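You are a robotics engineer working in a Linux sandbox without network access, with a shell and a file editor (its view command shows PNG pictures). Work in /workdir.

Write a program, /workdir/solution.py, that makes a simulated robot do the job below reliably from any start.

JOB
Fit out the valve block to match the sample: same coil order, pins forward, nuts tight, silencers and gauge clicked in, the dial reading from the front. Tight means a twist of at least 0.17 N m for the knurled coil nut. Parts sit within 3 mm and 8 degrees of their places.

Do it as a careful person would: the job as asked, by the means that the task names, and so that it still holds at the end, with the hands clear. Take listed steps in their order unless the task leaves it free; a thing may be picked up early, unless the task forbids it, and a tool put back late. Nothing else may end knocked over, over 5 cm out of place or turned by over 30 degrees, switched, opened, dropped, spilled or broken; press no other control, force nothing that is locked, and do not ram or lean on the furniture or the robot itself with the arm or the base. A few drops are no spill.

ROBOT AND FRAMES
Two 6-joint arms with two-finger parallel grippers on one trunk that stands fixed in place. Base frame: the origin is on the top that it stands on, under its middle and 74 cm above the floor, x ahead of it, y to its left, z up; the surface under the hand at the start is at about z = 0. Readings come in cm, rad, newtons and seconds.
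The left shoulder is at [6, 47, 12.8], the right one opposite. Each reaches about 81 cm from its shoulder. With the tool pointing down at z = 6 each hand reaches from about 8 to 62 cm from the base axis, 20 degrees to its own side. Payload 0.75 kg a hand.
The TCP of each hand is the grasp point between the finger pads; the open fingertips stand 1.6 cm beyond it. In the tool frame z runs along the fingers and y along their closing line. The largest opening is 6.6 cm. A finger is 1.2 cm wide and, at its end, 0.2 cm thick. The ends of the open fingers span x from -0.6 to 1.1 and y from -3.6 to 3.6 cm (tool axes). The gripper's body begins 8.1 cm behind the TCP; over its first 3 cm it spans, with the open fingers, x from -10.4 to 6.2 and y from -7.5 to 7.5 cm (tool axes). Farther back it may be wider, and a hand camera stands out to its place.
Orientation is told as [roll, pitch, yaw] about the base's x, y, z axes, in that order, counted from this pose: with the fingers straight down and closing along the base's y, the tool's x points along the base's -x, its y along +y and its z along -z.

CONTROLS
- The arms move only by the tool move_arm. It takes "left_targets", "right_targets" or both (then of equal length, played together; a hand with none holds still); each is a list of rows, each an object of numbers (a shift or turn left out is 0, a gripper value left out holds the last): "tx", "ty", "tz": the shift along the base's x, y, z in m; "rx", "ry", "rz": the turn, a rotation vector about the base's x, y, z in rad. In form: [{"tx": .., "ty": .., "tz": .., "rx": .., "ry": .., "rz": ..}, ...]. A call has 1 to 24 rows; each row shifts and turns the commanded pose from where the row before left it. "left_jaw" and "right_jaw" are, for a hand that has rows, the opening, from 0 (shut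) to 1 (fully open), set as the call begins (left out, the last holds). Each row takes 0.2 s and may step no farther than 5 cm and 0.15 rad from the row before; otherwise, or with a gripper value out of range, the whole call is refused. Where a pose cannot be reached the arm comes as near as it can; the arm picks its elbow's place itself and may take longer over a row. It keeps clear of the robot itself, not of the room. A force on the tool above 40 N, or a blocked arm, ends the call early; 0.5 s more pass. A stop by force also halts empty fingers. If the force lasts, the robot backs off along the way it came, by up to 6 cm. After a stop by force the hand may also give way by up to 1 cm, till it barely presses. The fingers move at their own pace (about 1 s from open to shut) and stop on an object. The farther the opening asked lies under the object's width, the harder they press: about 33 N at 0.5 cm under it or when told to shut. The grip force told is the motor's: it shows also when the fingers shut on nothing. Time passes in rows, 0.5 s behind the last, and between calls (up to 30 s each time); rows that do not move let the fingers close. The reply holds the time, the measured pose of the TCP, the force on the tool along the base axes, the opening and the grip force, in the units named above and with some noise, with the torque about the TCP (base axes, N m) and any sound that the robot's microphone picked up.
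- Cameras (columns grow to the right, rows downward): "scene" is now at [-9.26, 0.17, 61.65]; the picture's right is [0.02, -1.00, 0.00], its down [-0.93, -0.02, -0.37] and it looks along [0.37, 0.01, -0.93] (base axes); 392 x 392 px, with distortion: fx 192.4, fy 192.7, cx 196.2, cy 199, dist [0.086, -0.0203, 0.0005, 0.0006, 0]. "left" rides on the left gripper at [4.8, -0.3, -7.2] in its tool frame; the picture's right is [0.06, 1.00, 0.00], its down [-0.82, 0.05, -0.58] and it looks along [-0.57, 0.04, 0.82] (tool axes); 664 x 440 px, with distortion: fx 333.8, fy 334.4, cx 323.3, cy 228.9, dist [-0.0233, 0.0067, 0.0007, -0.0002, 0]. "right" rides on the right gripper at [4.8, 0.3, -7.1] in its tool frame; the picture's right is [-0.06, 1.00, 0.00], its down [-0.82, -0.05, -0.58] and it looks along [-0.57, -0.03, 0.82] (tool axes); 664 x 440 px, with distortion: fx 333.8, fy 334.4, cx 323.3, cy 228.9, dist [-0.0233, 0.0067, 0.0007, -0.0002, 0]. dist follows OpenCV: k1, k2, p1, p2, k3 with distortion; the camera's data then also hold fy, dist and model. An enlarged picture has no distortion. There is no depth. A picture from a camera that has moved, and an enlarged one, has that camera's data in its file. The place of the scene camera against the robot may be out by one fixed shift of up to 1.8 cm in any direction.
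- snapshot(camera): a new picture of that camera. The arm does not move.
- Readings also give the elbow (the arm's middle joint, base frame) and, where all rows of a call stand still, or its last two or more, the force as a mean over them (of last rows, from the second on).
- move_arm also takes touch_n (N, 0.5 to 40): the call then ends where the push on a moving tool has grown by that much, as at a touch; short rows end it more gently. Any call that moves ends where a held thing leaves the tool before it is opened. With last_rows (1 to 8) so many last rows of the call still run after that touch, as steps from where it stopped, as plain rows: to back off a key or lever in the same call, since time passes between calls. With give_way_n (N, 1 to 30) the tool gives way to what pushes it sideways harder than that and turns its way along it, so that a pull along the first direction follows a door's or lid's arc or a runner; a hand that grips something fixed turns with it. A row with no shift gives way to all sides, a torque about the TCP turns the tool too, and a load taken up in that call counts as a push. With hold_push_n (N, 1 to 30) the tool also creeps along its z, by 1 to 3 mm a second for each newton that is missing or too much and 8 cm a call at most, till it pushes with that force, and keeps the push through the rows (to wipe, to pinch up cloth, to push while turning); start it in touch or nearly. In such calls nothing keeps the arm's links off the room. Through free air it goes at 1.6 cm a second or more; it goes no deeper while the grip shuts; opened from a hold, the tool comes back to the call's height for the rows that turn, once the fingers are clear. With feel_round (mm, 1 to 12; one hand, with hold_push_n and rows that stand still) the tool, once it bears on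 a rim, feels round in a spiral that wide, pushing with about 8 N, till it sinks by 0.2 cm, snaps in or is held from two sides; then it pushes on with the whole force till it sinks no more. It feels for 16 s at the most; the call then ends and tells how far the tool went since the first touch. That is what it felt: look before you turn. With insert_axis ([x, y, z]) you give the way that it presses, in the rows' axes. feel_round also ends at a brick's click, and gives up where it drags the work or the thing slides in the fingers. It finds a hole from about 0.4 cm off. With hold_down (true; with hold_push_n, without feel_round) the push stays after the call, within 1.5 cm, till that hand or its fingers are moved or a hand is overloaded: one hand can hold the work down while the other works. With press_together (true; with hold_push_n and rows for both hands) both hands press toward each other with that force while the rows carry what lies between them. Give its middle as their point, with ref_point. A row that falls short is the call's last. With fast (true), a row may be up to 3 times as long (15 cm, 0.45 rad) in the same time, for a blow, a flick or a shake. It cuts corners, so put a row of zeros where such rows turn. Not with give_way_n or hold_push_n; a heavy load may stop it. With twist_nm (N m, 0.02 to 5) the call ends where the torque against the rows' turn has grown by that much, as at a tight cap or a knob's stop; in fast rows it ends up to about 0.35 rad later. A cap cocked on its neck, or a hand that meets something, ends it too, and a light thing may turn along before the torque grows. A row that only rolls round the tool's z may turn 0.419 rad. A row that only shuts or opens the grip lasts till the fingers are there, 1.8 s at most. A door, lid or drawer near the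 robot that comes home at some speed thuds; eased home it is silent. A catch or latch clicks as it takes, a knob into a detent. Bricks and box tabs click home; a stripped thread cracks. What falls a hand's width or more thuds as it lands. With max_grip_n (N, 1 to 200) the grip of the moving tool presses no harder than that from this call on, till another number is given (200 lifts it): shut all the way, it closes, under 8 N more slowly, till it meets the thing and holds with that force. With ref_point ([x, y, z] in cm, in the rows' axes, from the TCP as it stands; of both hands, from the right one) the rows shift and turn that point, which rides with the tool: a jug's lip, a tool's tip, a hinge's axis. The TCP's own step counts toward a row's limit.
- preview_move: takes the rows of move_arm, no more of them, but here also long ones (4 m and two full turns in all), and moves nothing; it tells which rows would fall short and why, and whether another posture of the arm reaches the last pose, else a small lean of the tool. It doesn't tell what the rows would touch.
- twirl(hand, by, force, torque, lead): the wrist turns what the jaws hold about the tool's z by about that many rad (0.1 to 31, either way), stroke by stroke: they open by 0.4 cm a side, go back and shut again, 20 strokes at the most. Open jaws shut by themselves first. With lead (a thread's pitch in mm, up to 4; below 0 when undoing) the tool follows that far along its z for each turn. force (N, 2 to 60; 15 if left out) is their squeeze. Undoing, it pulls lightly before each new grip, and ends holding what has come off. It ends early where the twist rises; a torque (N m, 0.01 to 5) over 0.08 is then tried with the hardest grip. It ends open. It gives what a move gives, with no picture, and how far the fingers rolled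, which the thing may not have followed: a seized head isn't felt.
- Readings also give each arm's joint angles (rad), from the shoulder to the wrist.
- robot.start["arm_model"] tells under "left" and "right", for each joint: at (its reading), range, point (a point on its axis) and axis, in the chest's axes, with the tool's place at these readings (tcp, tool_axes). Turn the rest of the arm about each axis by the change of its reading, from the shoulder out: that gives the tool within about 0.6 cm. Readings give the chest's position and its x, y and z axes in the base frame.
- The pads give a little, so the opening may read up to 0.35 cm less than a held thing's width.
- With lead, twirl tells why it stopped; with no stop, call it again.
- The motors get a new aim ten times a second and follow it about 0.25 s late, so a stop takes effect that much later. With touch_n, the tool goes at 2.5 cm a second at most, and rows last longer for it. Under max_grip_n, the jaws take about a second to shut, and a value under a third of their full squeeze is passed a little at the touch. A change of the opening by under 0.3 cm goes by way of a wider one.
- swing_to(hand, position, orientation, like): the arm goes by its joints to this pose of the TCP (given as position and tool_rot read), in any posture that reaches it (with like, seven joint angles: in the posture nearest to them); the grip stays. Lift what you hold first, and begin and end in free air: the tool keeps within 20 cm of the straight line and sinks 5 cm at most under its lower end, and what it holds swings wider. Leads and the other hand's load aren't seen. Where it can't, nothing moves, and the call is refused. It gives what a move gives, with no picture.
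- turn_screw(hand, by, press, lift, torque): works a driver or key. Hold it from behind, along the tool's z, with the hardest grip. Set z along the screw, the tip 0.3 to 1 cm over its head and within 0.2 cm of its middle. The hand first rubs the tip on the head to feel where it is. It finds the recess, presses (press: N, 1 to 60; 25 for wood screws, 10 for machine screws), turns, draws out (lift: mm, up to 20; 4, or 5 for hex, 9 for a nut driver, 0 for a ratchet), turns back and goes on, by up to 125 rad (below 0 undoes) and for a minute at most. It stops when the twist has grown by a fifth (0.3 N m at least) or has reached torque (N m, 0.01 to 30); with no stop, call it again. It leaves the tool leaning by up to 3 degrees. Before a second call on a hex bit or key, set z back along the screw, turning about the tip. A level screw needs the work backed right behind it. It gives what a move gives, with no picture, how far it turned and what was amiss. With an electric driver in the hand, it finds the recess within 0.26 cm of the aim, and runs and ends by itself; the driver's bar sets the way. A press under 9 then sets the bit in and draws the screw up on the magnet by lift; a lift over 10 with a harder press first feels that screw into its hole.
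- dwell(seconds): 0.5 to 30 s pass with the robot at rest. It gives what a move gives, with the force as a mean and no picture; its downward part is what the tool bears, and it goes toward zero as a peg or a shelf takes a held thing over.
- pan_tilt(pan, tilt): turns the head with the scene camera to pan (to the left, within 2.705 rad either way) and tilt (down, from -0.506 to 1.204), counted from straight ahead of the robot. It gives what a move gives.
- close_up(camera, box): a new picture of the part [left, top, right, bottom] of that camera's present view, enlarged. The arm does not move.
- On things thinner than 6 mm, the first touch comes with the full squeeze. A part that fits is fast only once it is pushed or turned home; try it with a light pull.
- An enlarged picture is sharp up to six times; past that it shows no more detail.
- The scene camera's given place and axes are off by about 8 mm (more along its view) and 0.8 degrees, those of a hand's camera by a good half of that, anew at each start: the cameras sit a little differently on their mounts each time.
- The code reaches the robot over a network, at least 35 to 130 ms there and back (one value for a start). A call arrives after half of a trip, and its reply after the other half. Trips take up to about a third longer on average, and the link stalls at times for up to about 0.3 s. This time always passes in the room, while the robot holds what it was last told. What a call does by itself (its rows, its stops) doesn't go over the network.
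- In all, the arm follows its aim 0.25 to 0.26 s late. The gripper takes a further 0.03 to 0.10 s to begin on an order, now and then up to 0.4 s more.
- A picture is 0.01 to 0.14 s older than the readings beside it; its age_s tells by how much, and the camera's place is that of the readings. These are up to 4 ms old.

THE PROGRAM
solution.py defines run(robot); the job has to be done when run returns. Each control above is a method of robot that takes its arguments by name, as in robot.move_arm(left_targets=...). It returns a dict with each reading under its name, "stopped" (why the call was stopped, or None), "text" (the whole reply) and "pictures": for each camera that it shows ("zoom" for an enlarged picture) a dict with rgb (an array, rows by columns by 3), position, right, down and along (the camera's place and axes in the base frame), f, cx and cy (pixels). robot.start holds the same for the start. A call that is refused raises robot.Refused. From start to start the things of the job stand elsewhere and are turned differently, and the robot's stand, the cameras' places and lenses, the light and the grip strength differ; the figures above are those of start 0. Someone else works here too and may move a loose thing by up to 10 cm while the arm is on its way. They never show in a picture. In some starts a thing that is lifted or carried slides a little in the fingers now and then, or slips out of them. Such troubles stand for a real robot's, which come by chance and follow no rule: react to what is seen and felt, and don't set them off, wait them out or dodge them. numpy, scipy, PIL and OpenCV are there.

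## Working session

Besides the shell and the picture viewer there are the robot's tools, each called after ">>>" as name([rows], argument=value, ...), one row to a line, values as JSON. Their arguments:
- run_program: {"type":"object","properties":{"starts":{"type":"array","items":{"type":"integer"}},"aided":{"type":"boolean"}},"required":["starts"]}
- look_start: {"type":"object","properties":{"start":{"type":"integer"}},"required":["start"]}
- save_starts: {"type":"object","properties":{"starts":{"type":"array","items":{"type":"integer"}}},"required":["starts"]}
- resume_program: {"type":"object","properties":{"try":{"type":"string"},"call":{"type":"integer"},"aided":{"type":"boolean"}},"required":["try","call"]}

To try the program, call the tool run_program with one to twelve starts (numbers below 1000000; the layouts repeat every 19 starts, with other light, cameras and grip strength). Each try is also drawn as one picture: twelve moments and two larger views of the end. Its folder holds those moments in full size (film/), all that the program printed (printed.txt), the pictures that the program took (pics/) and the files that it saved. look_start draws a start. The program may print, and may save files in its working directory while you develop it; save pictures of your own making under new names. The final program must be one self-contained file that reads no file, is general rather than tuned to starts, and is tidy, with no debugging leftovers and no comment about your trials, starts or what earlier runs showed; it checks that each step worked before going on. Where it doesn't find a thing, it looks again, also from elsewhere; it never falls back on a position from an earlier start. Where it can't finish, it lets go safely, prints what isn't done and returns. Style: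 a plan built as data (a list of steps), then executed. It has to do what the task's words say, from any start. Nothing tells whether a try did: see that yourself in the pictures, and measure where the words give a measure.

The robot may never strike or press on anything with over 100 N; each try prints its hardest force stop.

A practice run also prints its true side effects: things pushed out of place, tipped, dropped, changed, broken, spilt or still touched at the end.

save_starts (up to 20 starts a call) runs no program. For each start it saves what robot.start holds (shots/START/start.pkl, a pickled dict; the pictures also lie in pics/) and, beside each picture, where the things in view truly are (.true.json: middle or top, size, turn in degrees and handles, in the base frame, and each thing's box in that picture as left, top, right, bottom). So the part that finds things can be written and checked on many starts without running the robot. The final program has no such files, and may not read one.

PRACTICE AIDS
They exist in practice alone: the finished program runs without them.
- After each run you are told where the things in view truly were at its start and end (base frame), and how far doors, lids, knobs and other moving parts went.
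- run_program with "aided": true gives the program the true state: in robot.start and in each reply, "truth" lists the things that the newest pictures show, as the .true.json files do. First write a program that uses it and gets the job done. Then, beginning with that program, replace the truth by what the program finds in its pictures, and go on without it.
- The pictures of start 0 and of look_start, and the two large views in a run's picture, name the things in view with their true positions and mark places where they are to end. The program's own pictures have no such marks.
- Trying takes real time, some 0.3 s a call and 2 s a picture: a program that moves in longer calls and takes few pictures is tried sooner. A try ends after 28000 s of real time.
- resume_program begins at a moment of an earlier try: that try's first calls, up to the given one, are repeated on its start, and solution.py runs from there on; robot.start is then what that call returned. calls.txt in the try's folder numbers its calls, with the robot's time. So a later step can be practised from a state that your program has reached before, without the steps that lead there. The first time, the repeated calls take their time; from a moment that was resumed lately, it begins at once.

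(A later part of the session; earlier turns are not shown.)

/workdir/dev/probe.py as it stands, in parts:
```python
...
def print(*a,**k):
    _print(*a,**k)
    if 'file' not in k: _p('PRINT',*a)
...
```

>>> run_program(starts=[713,714,715,716,717,718,719,720,721])

```text
start 713: the program ran to its end; ended at 1064 s after 579 calls; force stops 0; side effects: none; picture: runs/035_start713/film.png
truly, at the start (base frame, cm): green valve coil middle [9.4, 29.3, 2.3], turned -7.0 degrees; orange valve coil middle [11.7, 24.7, 2.3], turned -80.0 degrees; blue valve coil middle [8.9, 34.6, 2.3], turned -70.0 degrees; knurled coil nut middle [1.2, 33.3, 1.5], turned 51.0 degrees; knurled coil nut middle [4.5, 28.0, 1.5], turned -74.0 degrees; knurled coil nut middle [5.9, 23.0, 1.5], turned -74.0 degrees; silencer middle [24.4, -14.3, 3.2], turned -125.0 degrees; silencer middle [21.8, -18.0, 3.2], turned -125.0 degrees; pressure gauge middle [14.5, -27.2, 2.0], turned -148.0 degrees; kit board middle [7.4, 28.8, 0.4], turned -74.0 degrees; kit board middle [20.5, -18.9, 1.1], turned -125.0 degrees; green parts bin middle [50.5, -23.0, 3.8], turned -88.0 degrees
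truly, at the end (base frame, cm): green valve coil middle [22.9, 12.2, 6.7], turned -90.0 degrees; orange valve coil middle [22.9, 7.0, 6.7], turned -90.0 degrees; blue valve coil middle [22.9, 1.8, 6.7], turned -90.0 degrees; knurled coil nut middle [23.5, 12.2, 8.9], turned 94.0 degrees; knurled coil nut middle [23.5, 1.8, 8.9], turned -59.0 degrees; knurled coil nut middle [23.5, 7.0, 8.9], turned -55.0 degrees; silencer middle [16.9, 0.8, 3.4], turned -147.0 degrees; silencer middle [16.9, 13.2, 3.4], turned -124.0 degrees; pressure gauge middle [16.9, 7.0, 2.9], turned -90.0 degrees; kit board middle [20.5, -18.7, 1.1], turned -125.0 degrees; green parts bin middle [50.5, -23.0, 3.8], turned -88.0 degrees; kit board middle [7.4, 28.8, 0.4], turned -74.0 degrees
Done.

start 714: the program ran to its end; ended at 1246 s after 661 calls; force stops 0; side effects: none; picture: runs/035_start714/film.png
truly, at the start (base frame, cm): green valve coil middle [20.5, 23.7, 2.3], turned -99.0 degrees; orange valve coil middle [19.1, 18.9, 2.3], turned -113.0 degrees; blue valve coil middle [22.0, 28.7, 2.3], turned -103.0 degrees; knurled coil nut middle [16.3, 30.5, 1.5], turned -107.0 degrees; knurled coil nut middle [14.8, 25.5, 1.5], turned -107.0 degrees; knurled coil nut middle [13.3, 20.6, 1.5], turned -107.0 degrees; silencer middle [35.2, -8.1, 2.5], turned 26.0 degrees; silencer middle [11.8, -21.8, 3.2], turned -110.0 degrees; pressure gauge middle [9.7, -27.4, 2.7], turned -110.0 degrees; kit board middle [17.7, 24.7, 0.4], turned -107.0 degrees; kit board middle [10.8, -23.0, 1.1], turned -110.0 degrees; green parts bin middle [55.5, -33.0, 3.8], turned -88.0 degrees
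truly, at the end (base frame, cm): green valve coil middle [27.9, 2.2, 6.7], turned -91.0 degrees; orange valve coil middle [27.9, -3.0, 6.7], turned -90.0 degrees; blue valve coil middle [27.9, -8.2, 6.7], turned -90.0 degrees; knurled coil nut middle [28.5, 2.2, 8.9], turned -114.0 degrees; knurled coil nut middle [28.5, -8.2, 8.9], turned -145.0 degrees; knurled coil nut middle [28.5, -3.0, 8.9], turned -54.0 degrees; silencer middle [21.9, 3.2, 3.4], turned 4.0 degrees; silencer middle [21.9, -9.2, 3.4], turned -178.0 degrees; pressure gauge middle [21.9, -3.0, 2.9], turned -90.0 degrees; kit board middle [17.7, 24.7, 0.4], turned -107.0 degrees; green parts bin middle [55.5, -33.0, 3.8], turned -88.0 degrees; kit board middle [10.8, -22.8, 1.1], turned -110.0 degrees
middle coil on: the left arm was stopped: stopped in row 2 (left hand): the held thing left the tool; the commanded pose is now the measured one
middle coil on: the coil is no longer where it was
Done.

start 715: the program ran to its end; ended at 1314 s after 693 calls; force stops 0; side effects: none; picture: runs/035_start715/film.png
truly, at the start (base frame, cm): green valve coil middle [6.6, 25.2, 2.3], turned -66.0 degrees; orange valve coil middle [8.0, 20.3, 2.3], turned -80.0 degrees; blue valve coil middle [5.2, 30.2, 2.3], turned -70.0 degrees; knurled coil nut middle [-0.2, 30.4, 1.5], turned 90.0 degrees; knurled coil nut middle [0.8, 23.6, 1.5], turned -74.0 degrees; knurled coil nut middle [2.2, 18.6, 1.5], turned -74.0 degrees; silencer middle [12.5, -10.4, 0.8], turned 126.0 degrees; silencer middle [15.9, -19.5, 3.2], turned -88.0 degrees; pressure gauge middle [16.1, -25.5, 2.7], turned -88.0 degrees; green parts bin middle [45.5, -28.0, 3.8], turned -88.0 degrees; kit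 board middle [3.7, 24.4, 0.4], turned -74.0 degrees; kit board middle [15.5, -21.0, 1.1], turned -88.0 degrees
truly, at the end (base frame, cm): green valve coil middle [17.9, 7.2, 6.7], turned -91.0 degrees; orange valve coil middle [17.9, 2.0, 6.7], turned -91.0 degrees; blue valve coil middle [17.9, -3.2, 6.7], turned -90.0 degrees; knurled coil nut middle [18.5, 2.0, 8.9], turned -175.0 degrees; knurled coil nut middle [18.5, -3.2, 8.9], turned -37.0 degrees; knurled coil nut middle [18.5, 7.2, 8.9], turned -6.0 degrees; silencer middle [11.9, 8.2, 3.4], turned 79.0 degrees; silencer middle [11.9, -4.2, 3.4], turned -111.0 degrees; pressure gauge middle [11.9, 2.0, 2.9], turned -90.0 degrees; green parts bin middle [45.5, -28.0, 3.8], turned -88.0 degrees; kit board middle [15.5, -21.0, 1.1], turned -88.0 degrees; kit board middle [3.7, 24.4, 0.4], turned -74.0 degrees
Done.

start 716: the program ran to its end; ended at 1165 s after 604 calls; force stops 0; side effects: none; picture: runs/035_start716/film.png
truly, at the start (base frame, cm): green valve coil middle [27.2, 20.5, 2.3], turned -65.0 degrees; orange valve coil middle [28.7, 15.6, 2.3], turned -79.0 degrees; blue valve coil middle [25.6, 25.5, 2.3], turned -69.0 degrees; knurled coil nut middle [19.9, 23.7, 1.5], turned -73.0 degrees; knurled coil nut middle [21.4, 18.7, 1.5], turned -73.0 degrees; knurled coil nut middle [23.0, 13.8, 1.5], turned -73.0 degrees; silencer middle [29.0, -20.1, 2.5], turned 132.0 degrees; silencer middle [8.1, -18.7, 3.2], turned -57.0 degrees; pressure gauge middle [13.0, -28.8, 2.0], turned -177.0 degrees; kit board middle [24.3, 19.6, 0.4], turned -73.0 degrees; kit board middle [8.5, -20.3, 1.1], turned -57.0 degrees; green parts bin middle [50.5, -38.0, 3.8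], turned -88.0 degrees
truly, at the end (base frame, cm): green valve coil middle [22.9, -2.8, 6.7], turned -90.0 degrees; orange valve coil middle [22.9, -8.0, 6.7], turned -90.0 degrees; blue valve coil middle [22.9, -13.2, 6.7], turned -90.0 degrees; knurled coil nut middle [23.5, -2.8, 8.9], turned -77.0 degrees; knurled coil nut middle [23.5, -13.2, 8.9], turned -107.0 degrees; knurled coil nut middle [23.5, -8.0, 8.9], turned -110.0 degrees; silencer middle [16.9, -14.2, 3.4], turned 131.0 degrees; silencer middle [16.9, -1.8, 3.4], turned -12.0 degrees; pressure gauge middle [16.9, -8.0, 2.9], turned -90.0 degrees; green parts bin middle [50.5, -38.0, 3.8], turned -88.0 degrees; kit board middle [24.3, 19.7, 0.4], turned -73.0 degrees; green parts bin middle [50.5, 71.0, 3.8], turned -87.0 degrees; kit board middle [8.5, -20.3, 1.1], turned -57.0 degrees
Done.

start 717: the program ran to its end; ended at 1295 s after 704 calls; force stops 0; side effects: none; picture: runs/035_start717/film.png
truly, at the start (base frame, cm): green valve coil middle [13.5, 24.7, 2.3], turned -86.0 degrees; orange valve coil middle [13.2, 19.6, 2.3], turned -100.0 degrees; blue valve coil middle [13.8, 29.9, 2.3], turned -90.0 degrees; knurled coil nut middle [7.8, 30.3, 1.5], turned -94.0 degrees; knurled coil nut middle [7.5, 25.1, 1.5], turned -94.0 degrees; knurled coil nut middle [7.2, 19.9, 1.5], turned -94.0 degrees; silencer middle [4.2, -9.2, 3.2], turned -79.0 degrees; silencer middle [5.0, -13.6, 3.2], turned -79.0 degrees; pressure gauge middle [7.1, -24.2, 2.0], turned 64.0 degrees; kit board middle [10.5, 24.9, 0.4], turned -94.0 degrees; green parts bin middle [50.5, -28.0, 3.8], turned -88.0 degrees
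truly, at the end (base frame, cm): green valve coil middle [23.0, 7.2, 6.7], turned -93.0 degrees; orange valve coil middle [22.9, 2.0, 6.7], turned -91.0 degrees; blue valve coil middle [22.9, -3.2, 6.7], turned -90.0 degrees; knurled coil nut middle [23.5, 2.0, 8.9], turned 165.0 degrees; knurled coil nut middle [23.5, -3.2, 8.9], turned -90.0 degrees; knurled coil nut middle [23.5, 7.2, 8.9], turned -79.0 degrees; silencer middle [16.9, -4.2, 3.4], turned 34.0 degrees; silencer middle [16.9, 8.2, 3.4], turned -124.0 degrees; pressure gauge middle [16.9, 2.0, 2.9], turned -90.0 degrees; green parts bin middle [50.5, -28.0, 3.8], turned -88.0 degrees; kit board middle [10.5, 24.9, 0.4], turned -94.0 degrees
middle coil on: the left arm was stopped: stopped in row 7 (left hand): the held thing left the tool; the commanded pose is now the measured one
middle nut tight: the nut is no longer where it was
Done.

start 718: the program ran to its end; ended at 1112 s after 584 calls; force stops 0; side effects: none; picture: runs/035_start718/film.png
truly, at the start (base frame, cm): green valve coil middle [27.4, 20.1, 2.3], turned -56.0 degrees; orange valve coil middle [29.6, 15.6, 2.3], turned -70.0 degrees; blue valve coil middle [25.1, 24.8, 2.3], turned -60.0 degrees; knurled coil nut middle [19.7, 22.2, 1.5], turned -64.0 degrees; knurled coil nut middle [22.0, 17.5, 1.5], turned -64.0 degrees; knurled coil nut middle [24.3, 12.9, 1.5], turned -64.0 degrees; silencer middle [16.8, -18.1, 3.2], turned -79.0 degrees; silencer middle [17.7, -22.5, 3.2], turned -79.0 degrees; pressure gauge middle [18.9, -28.4, 2.7], turned -79.0 degrees; kit board middle [24.7, 18.9, 0.4], turned -64.0 degrees; kit board middle [17.5, -24.1, 1.1], turned -79.0 degrees; green parts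 bin middle [60.5, -33.0, 3.8], turned -88.0 degrees
truly, at the end (base frame, cm): green valve coil middle [32.9, 2.2, 6.7], turned -90.0 degrees; orange valve coil middle [32.9, -3.0, 6.7], turned -91.0 degrees; blue valve coil middle [32.9, -8.2, 6.7], turned -90.0 degrees; knurled coil nut middle [33.5, -8.2, 8.9], turned -92.0 degrees; knurled coil nut middle [33.5, 2.2, 8.9], turned -56.0 degrees; knurled coil nut middle [33.5, -3.0, 8.9], turned -67.0 degrees; silencer middle [26.9, 3.2, 3.4], turned -123.0 degrees; silencer middle [26.9, -9.2, 3.4], turned -101.0 degrees; pressure gauge middle [26.9, -3.0, 2.9], turned -90.0 degrees; kit board middle [17.6, -24.0, 1.1], turned -78.0 degrees; kit board middle [24.7, 18.9, 0.4], turned -64.0 degrees; green parts bin middle [60.5, -33.0, 3.8], turned -88.0 degrees
Done.

start 719: the program ran to its end; ended at 1153 s after 609 calls; force stops 0; side effects: none; picture: runs/035_start719/film.png
truly, at the start (base frame, cm): green valve coil middle [9.9, -24.1, 2.3], turned 108.0 degrees; orange valve coil middle [7.4, -19.5, 2.3], turned 48.0 degrees; blue valve coil middle [10.8, -29.2, 2.3], turned 104.0 degrees; knurled coil nut middle [16.7, -28.3, 1.5], turned 100.0 degrees; knurled coil nut middle [16.6, -21.8, 1.5], turned 81.0 degrees; knurled coil nut middle [15.0, -18.0, 1.5], turned 100.0 degrees; silencer middle [29.0, 15.9, 3.2], turned 104.0 degrees; silencer middle [27.9, 20.3, 3.2], turned 104.0 degrees; pressure gauge middle [10.4, 25.8, 2.0], turned 177.0 degrees; kit board middle [28.0, 21.9, 1.1], turned 104.0 degrees; kit board middle [12.9, -23.6, 0.4], turned 100.0 degrees
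truly, at the end (base frame, cm): green valve coil middle [12.1, -2.2, 6.7], turned 90.0 degrees; orange valve coil middle [12.1, 3.0, 6.7], turned 90.0 degrees; blue valve coil middle [12.1, 8.2, 6.7], turned 90.0 degrees; knurled coil nut middle [11.5, -2.2, 8.9], turned 125.0 degrees; knurled coil nut middle [11.5, 8.2, 8.9], turned -2.0 degrees; knurled coil nut middle [11.5, 3.0, 8.9], turned -51.0 degrees; silencer middle [18.1, -3.2, 3.4], turned 104.0 degrees; silencer middle [18.1, 9.2, 3.4], turned 127.0 degrees; pressure gauge middle [18.1, 3.0, 2.9], turned 90.0 degrees; kit board middle [27.9, 22.0, 1.1], turned 104.0 degrees; kit board middle [12.9, -23.6, 0.4], turned 100.0 degrees
left nut tight: the right arm was stopped: stopped in row 22 (right hand): the held thing left the tool; the commanded pose is now the measured one
Done.

start 720: the program ran to its end; ended at 1129 s after 639 calls; force stops 0; side effects: none; picture: runs/035_start720/film.png
truly, at the start (base frame, cm): green valve coil middle [17.0, 14.8, 2.3], turned -98.0 degrees; orange valve coil middle [15.0, 10.0, 2.3], turned 22.0 degrees; blue valve coil middle [18.5, 19.8, 2.3], turned -102.0 degrees; knurled coil nut middle [12.7, 21.5, 1.5], turned -106.0 degrees; knurled coil nut middle [11.3, 16.6, 1.5], turned -106.0 degrees; knurled coil nut middle [9.8, 11.6, 1.5], turned -106.0 degrees; silencer middle [15.9, -18.5, 2.5], turned 38.0 degrees; silencer middle [36.2, -17.6, 3.2], turned -120.0 degrees; pressure gauge middle [33.3, -22.8, 2.7], turned -120.0 degrees; kit board middle [35.0, -18.7, 1.1], turned -120.0 degrees; kit board middle [14.2, 15.7, 0.4], turned -106.0 degrees; green parts bin middle [55.5, -33.0, 3.8], turned -88.0 degrees
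truly, at the end (base frame, cm): green valve coil middle [27.9, 2.2, 6.7], turned -91.0 degrees; orange valve coil middle [27.9, -3.0, 6.7], turned -90.0 degrees; blue valve coil middle [27.9, -8.2, 6.7], turned -91.0 degrees; knurled coil nut middle [28.5, 2.2, 8.9], turned -54.0 degrees; knurled coil nut middle [28.5, -3.0, 8.9], turned -31.0 degrees; knurled coil nut middle [28.5, -8.2, 8.9], turned 172.0 degrees; silencer middle [21.9, 3.2, 3.4], turned -9.0 degrees; silencer middle [21.9, -9.2, 3.4], turned -120.0 degrees; pressure gauge middle [21.9, -3.0, 2.9], turned -90.0 degrees; green parts bin middle [55.5, -33.0, 3.8], turned -88.0 degrees; kit board middle [35.0, -18.7, 1.1], turned -120.0 degrees
Done.

start 721: the program ran to its end; ended at 1239 s after 627 calls; force stops 0; side effects: none; picture: runs/035_start721/film.png
truly, at the start (base frame, cm): green valve coil middle [21.5, 26.6, 2.3], turned -62.0 degrees; orange valve coil middle [23.2, 21.9, 2.3], turned -76.0 degrees; blue valve coil middle [19.8, 31.5, 2.3], turned -66.0 degrees; knurled coil nut middle [14.1, 29.6, 1.5], turned -70.0 degrees; knurled coil nut middle [15.8, 24.7, 1.5], turned -70.0 degrees; knurled coil nut middle [17.6, 19.8, 1.5], turned -70.0 degrees; silencer middle [28.7, -21.7, 3.2], turned -111.0 degrees; silencer middle [27.1, -25.9, 3.2], turned -111.0 degrees; pressure gauge middle [12.7, -30.6, 2.0], turned -37.0 degrees; kit board middle [18.7, 25.7, 0.4], turned -70.0 degrees; kit board middle [26.1, -27.1, 1.1], turned -111.0 degrees; green parts bin middle [45.5, -33.0, 3.8], turned -88.0 degrees
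truly, at the end (base frame, cm): green valve coil middle [17.9, 2.2, 6.7], turned -90.0 degrees; orange valve coil middle [17.9, -3.0, 6.7], turned -90.0 degrees; blue valve coil middle [17.9, -8.2, 6.7], turned -90.0 degrees; knurled coil nut middle [18.5, 2.2, 8.9], turned -133.0 degrees; knurled coil nut middle [18.5, -3.0, 8.9], turned -99.0 degrees; knurled coil nut middle [18.5, -8.2, 8.9], turned -110.0 degrees; silencer middle [11.9, 3.2, 3.4], turned -133.0 degrees; silencer middle [11.9, -9.2, 3.4], turned -83.0 degrees; pressure gauge middle [11.9, -3.0, 2.9], turned -91.0 degrees; green parts bin middle [45.5, -33.0, 3.8], turned -88.0 degrees; kit board middle [26.0, -27.2, 1.1], turned -111.0 degrees; kit board middle [18.7, 25.7, 0.4], turned -70.0 degrees; green parts bin middle [45.5, 76.0, 3.8], turned -87.0 degrees
left coil on: the left arm was stopped: stopped in row 7 (left hand): the held thing left the tool; the commanded pose is now the measured one
left nut tight: the nut is no longer where it was
Done.
```

```bash
cd /workdir; md5sum solution.py dev/final_v034.py; ls runs/035_start713/film; python - <<'E'
import cv2,glob,numpy as np
tiles=[]
for d in sorted(glob.glob('runs/034_start*')+glob.glob('runs/035_start*')):
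    im=cv2.imread(sorted(glob.glob(d+'/pics/*zoom.png'),key=lambda f:int(f.split('/')[-1].split('_')[0]))[-1])
    im=cv2.resize(im,(300,199)); cv2.putText(im,d[-3:],(4,18),0,0.6,(0,255,255),2); tiles.append(im)
tiles+=[np.zeros_like(tiles[0])]*(-len(tiles)%5)
cv2.imwrite('/tmp/ends.png',np.vstack([np.hstack(tiles[i:i+5]) for i in range(0,len(tiles),5)]))
E
```

```text
d61b98484a2827058ee8e357a72932eb  solution.py
d61b98484a2827058ee8e357a72932eb  dev/final_v034.py
00_0s.png
01_38s.png
02_76s.png
03_100s.png
04_165s.png
05_231s.png
06_323s.png
07_459s.png
08_644s.png
09_770s.png
10_911s.png
11_1064s.png
```

View /tmp/ends.png

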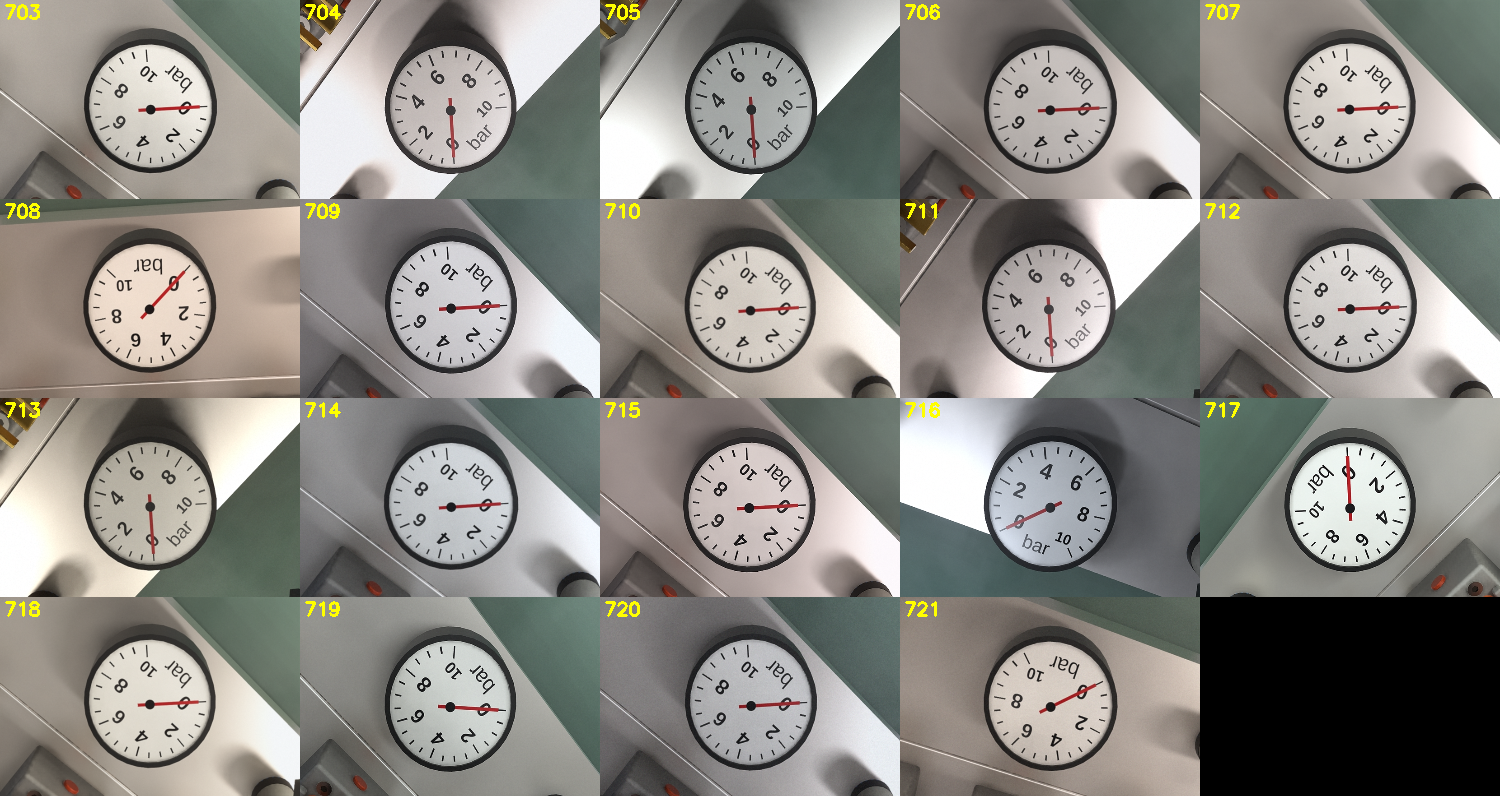

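```bash
cd /workdir; python - <<'E'
import cv2,glob,numpy as np
tiles=[]
for d in sorted(glob.glob('runs/034_start*')+glob.glob('runs/035_start*')):
    im=cv2.imread(sorted(glob.glob(d+'/film/*.png'))[-1]); h,w=im.shape[:2]
    im=im[int(.2*h):int(.62*h),int(.2*w):int(.68*w)]
    im=cv2.resize(im,(376,330),interpolation=cv2.INTER_CUBIC); cv2.putText(im,d[-3:],(4,18),0,0.6,(0,255,255),2); tiles.append(im)
print(h,w)
tiles+=[np.zeros_like(tiles[0])]*(-len(tiles)%5)
cv2.imwrite('/tmp/ends2.png',np.vstack([np.hstack(tiles[i:i+5]) for i in range(0,len(tiles),5)]))
E
grep -H . runs/034_start*/printed.txt runs/035_start*/printed.txt | grep -v Done | cut -c1-150
```

```text
400 640
runs/034_start708/printed.txt:left nut tight: the left arm was stopped: stopped in row 5 (left hand): the held thing left the tool; the commanded pose
runs/034_start711/printed.txt:middle nut tight: the nut is no longer where it was
runs/035_start714/printed.txt:middle coil on: the left arm was stopped: stopped in row 2 (left hand): the held thing left the tool; the commanded pose
runs/035_start714/printed.txt:middle coil on: the coil is no longer where it was
runs/035_start717/printed.txt:middle coil on: the left arm was stopped: stopped in row 7 (left hand): the held thing left the tool; the commanded pose
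runs/035_start717/printed.txt:middle nut tight: the nut is no longer where it was
runs/035_start719/printed.txt:left nut tight: the right arm was stopped: stopped in row 22 (right hand): the held thing left the tool; the commanded p
runs/035_start721/printed.txt:left coil on: the left arm was stopped: stopped in row 7 (left hand): the held thing left the tool; the commanded pose i
runs/035_start721/printed.txt:left nut tight: the nut is no longer where it was
```

View /tmp/ends2.png

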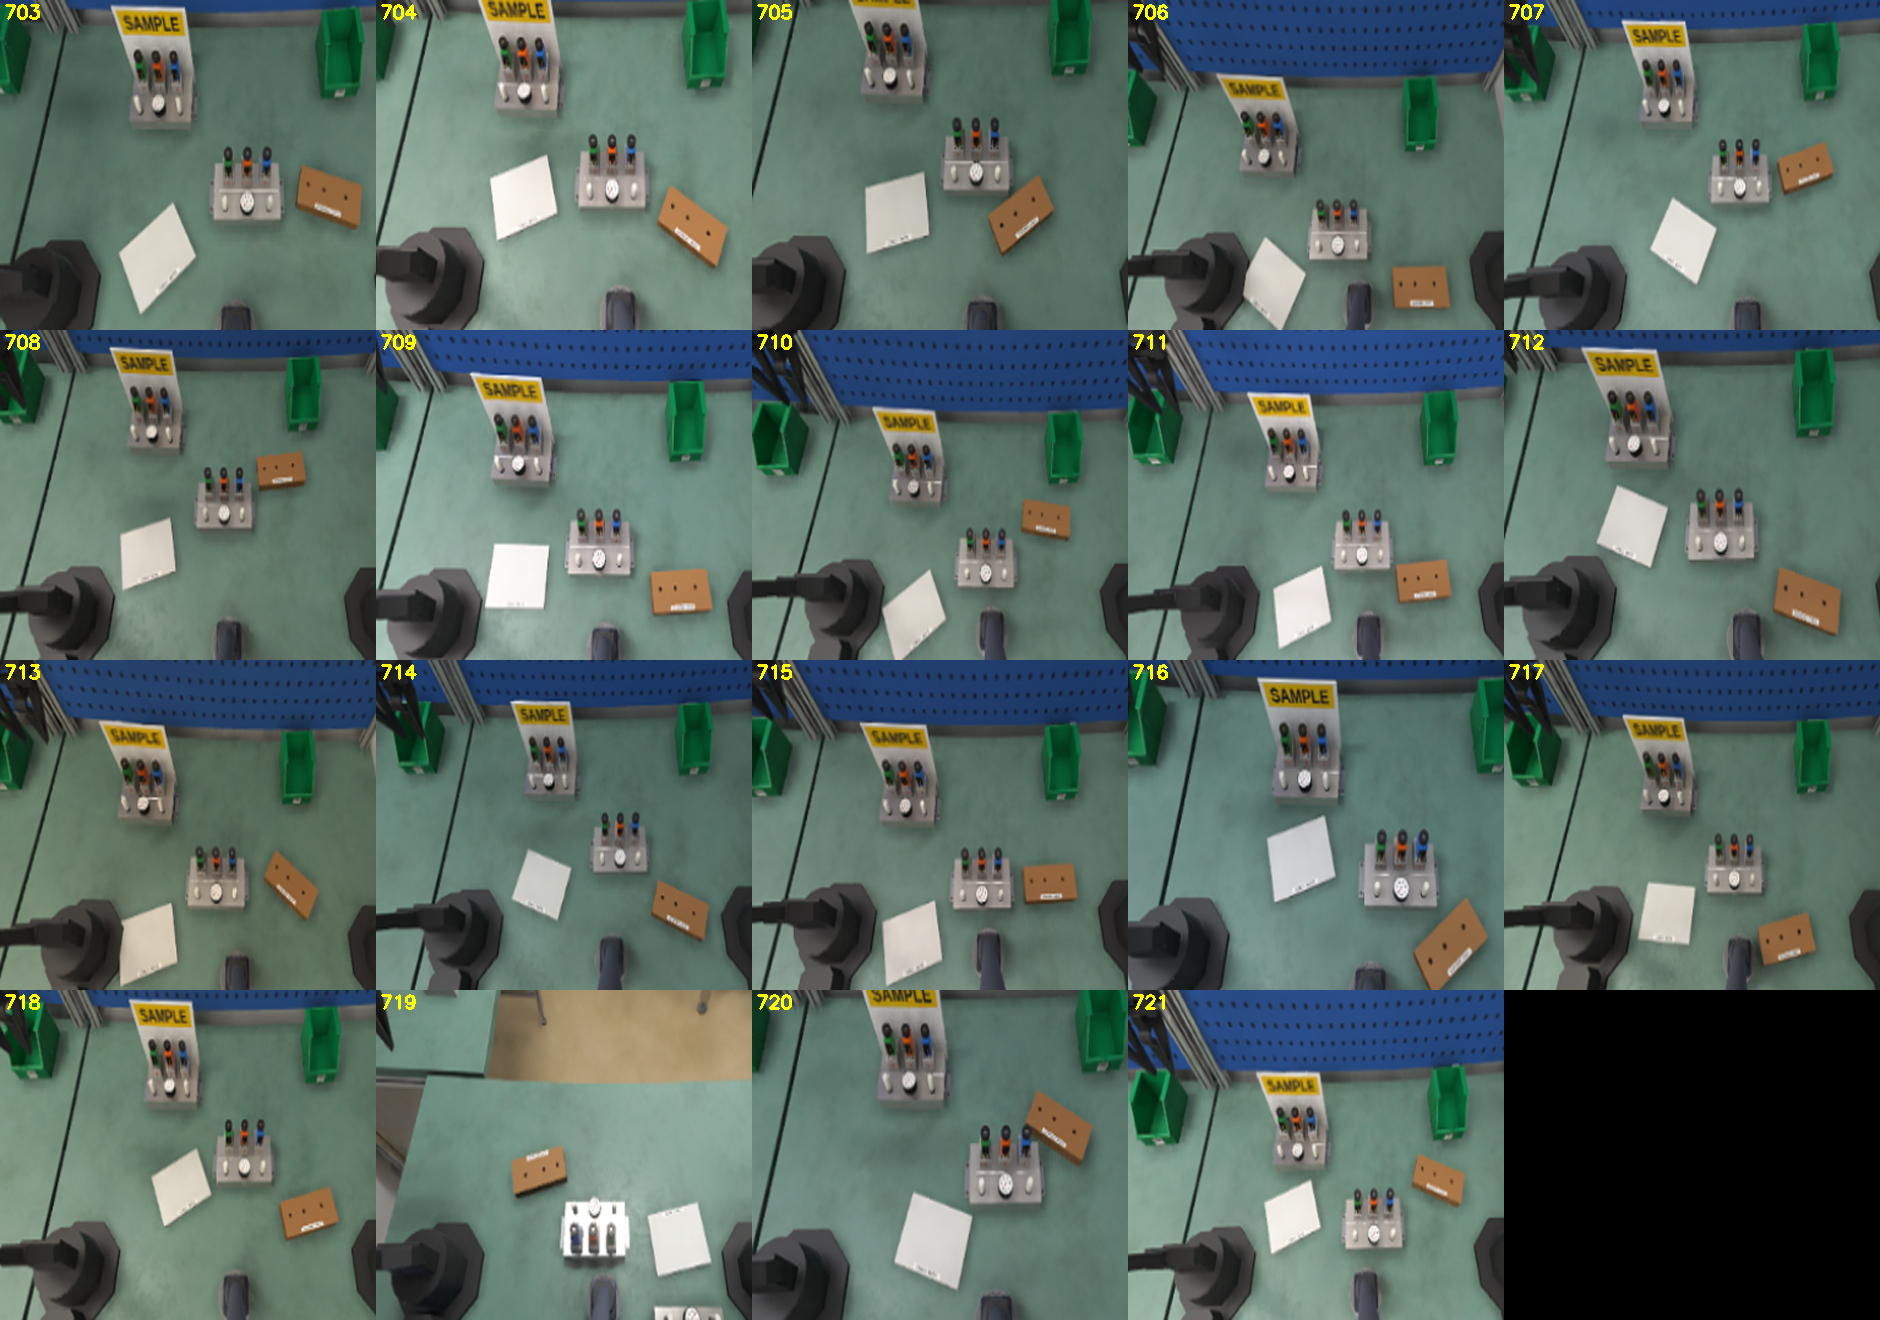

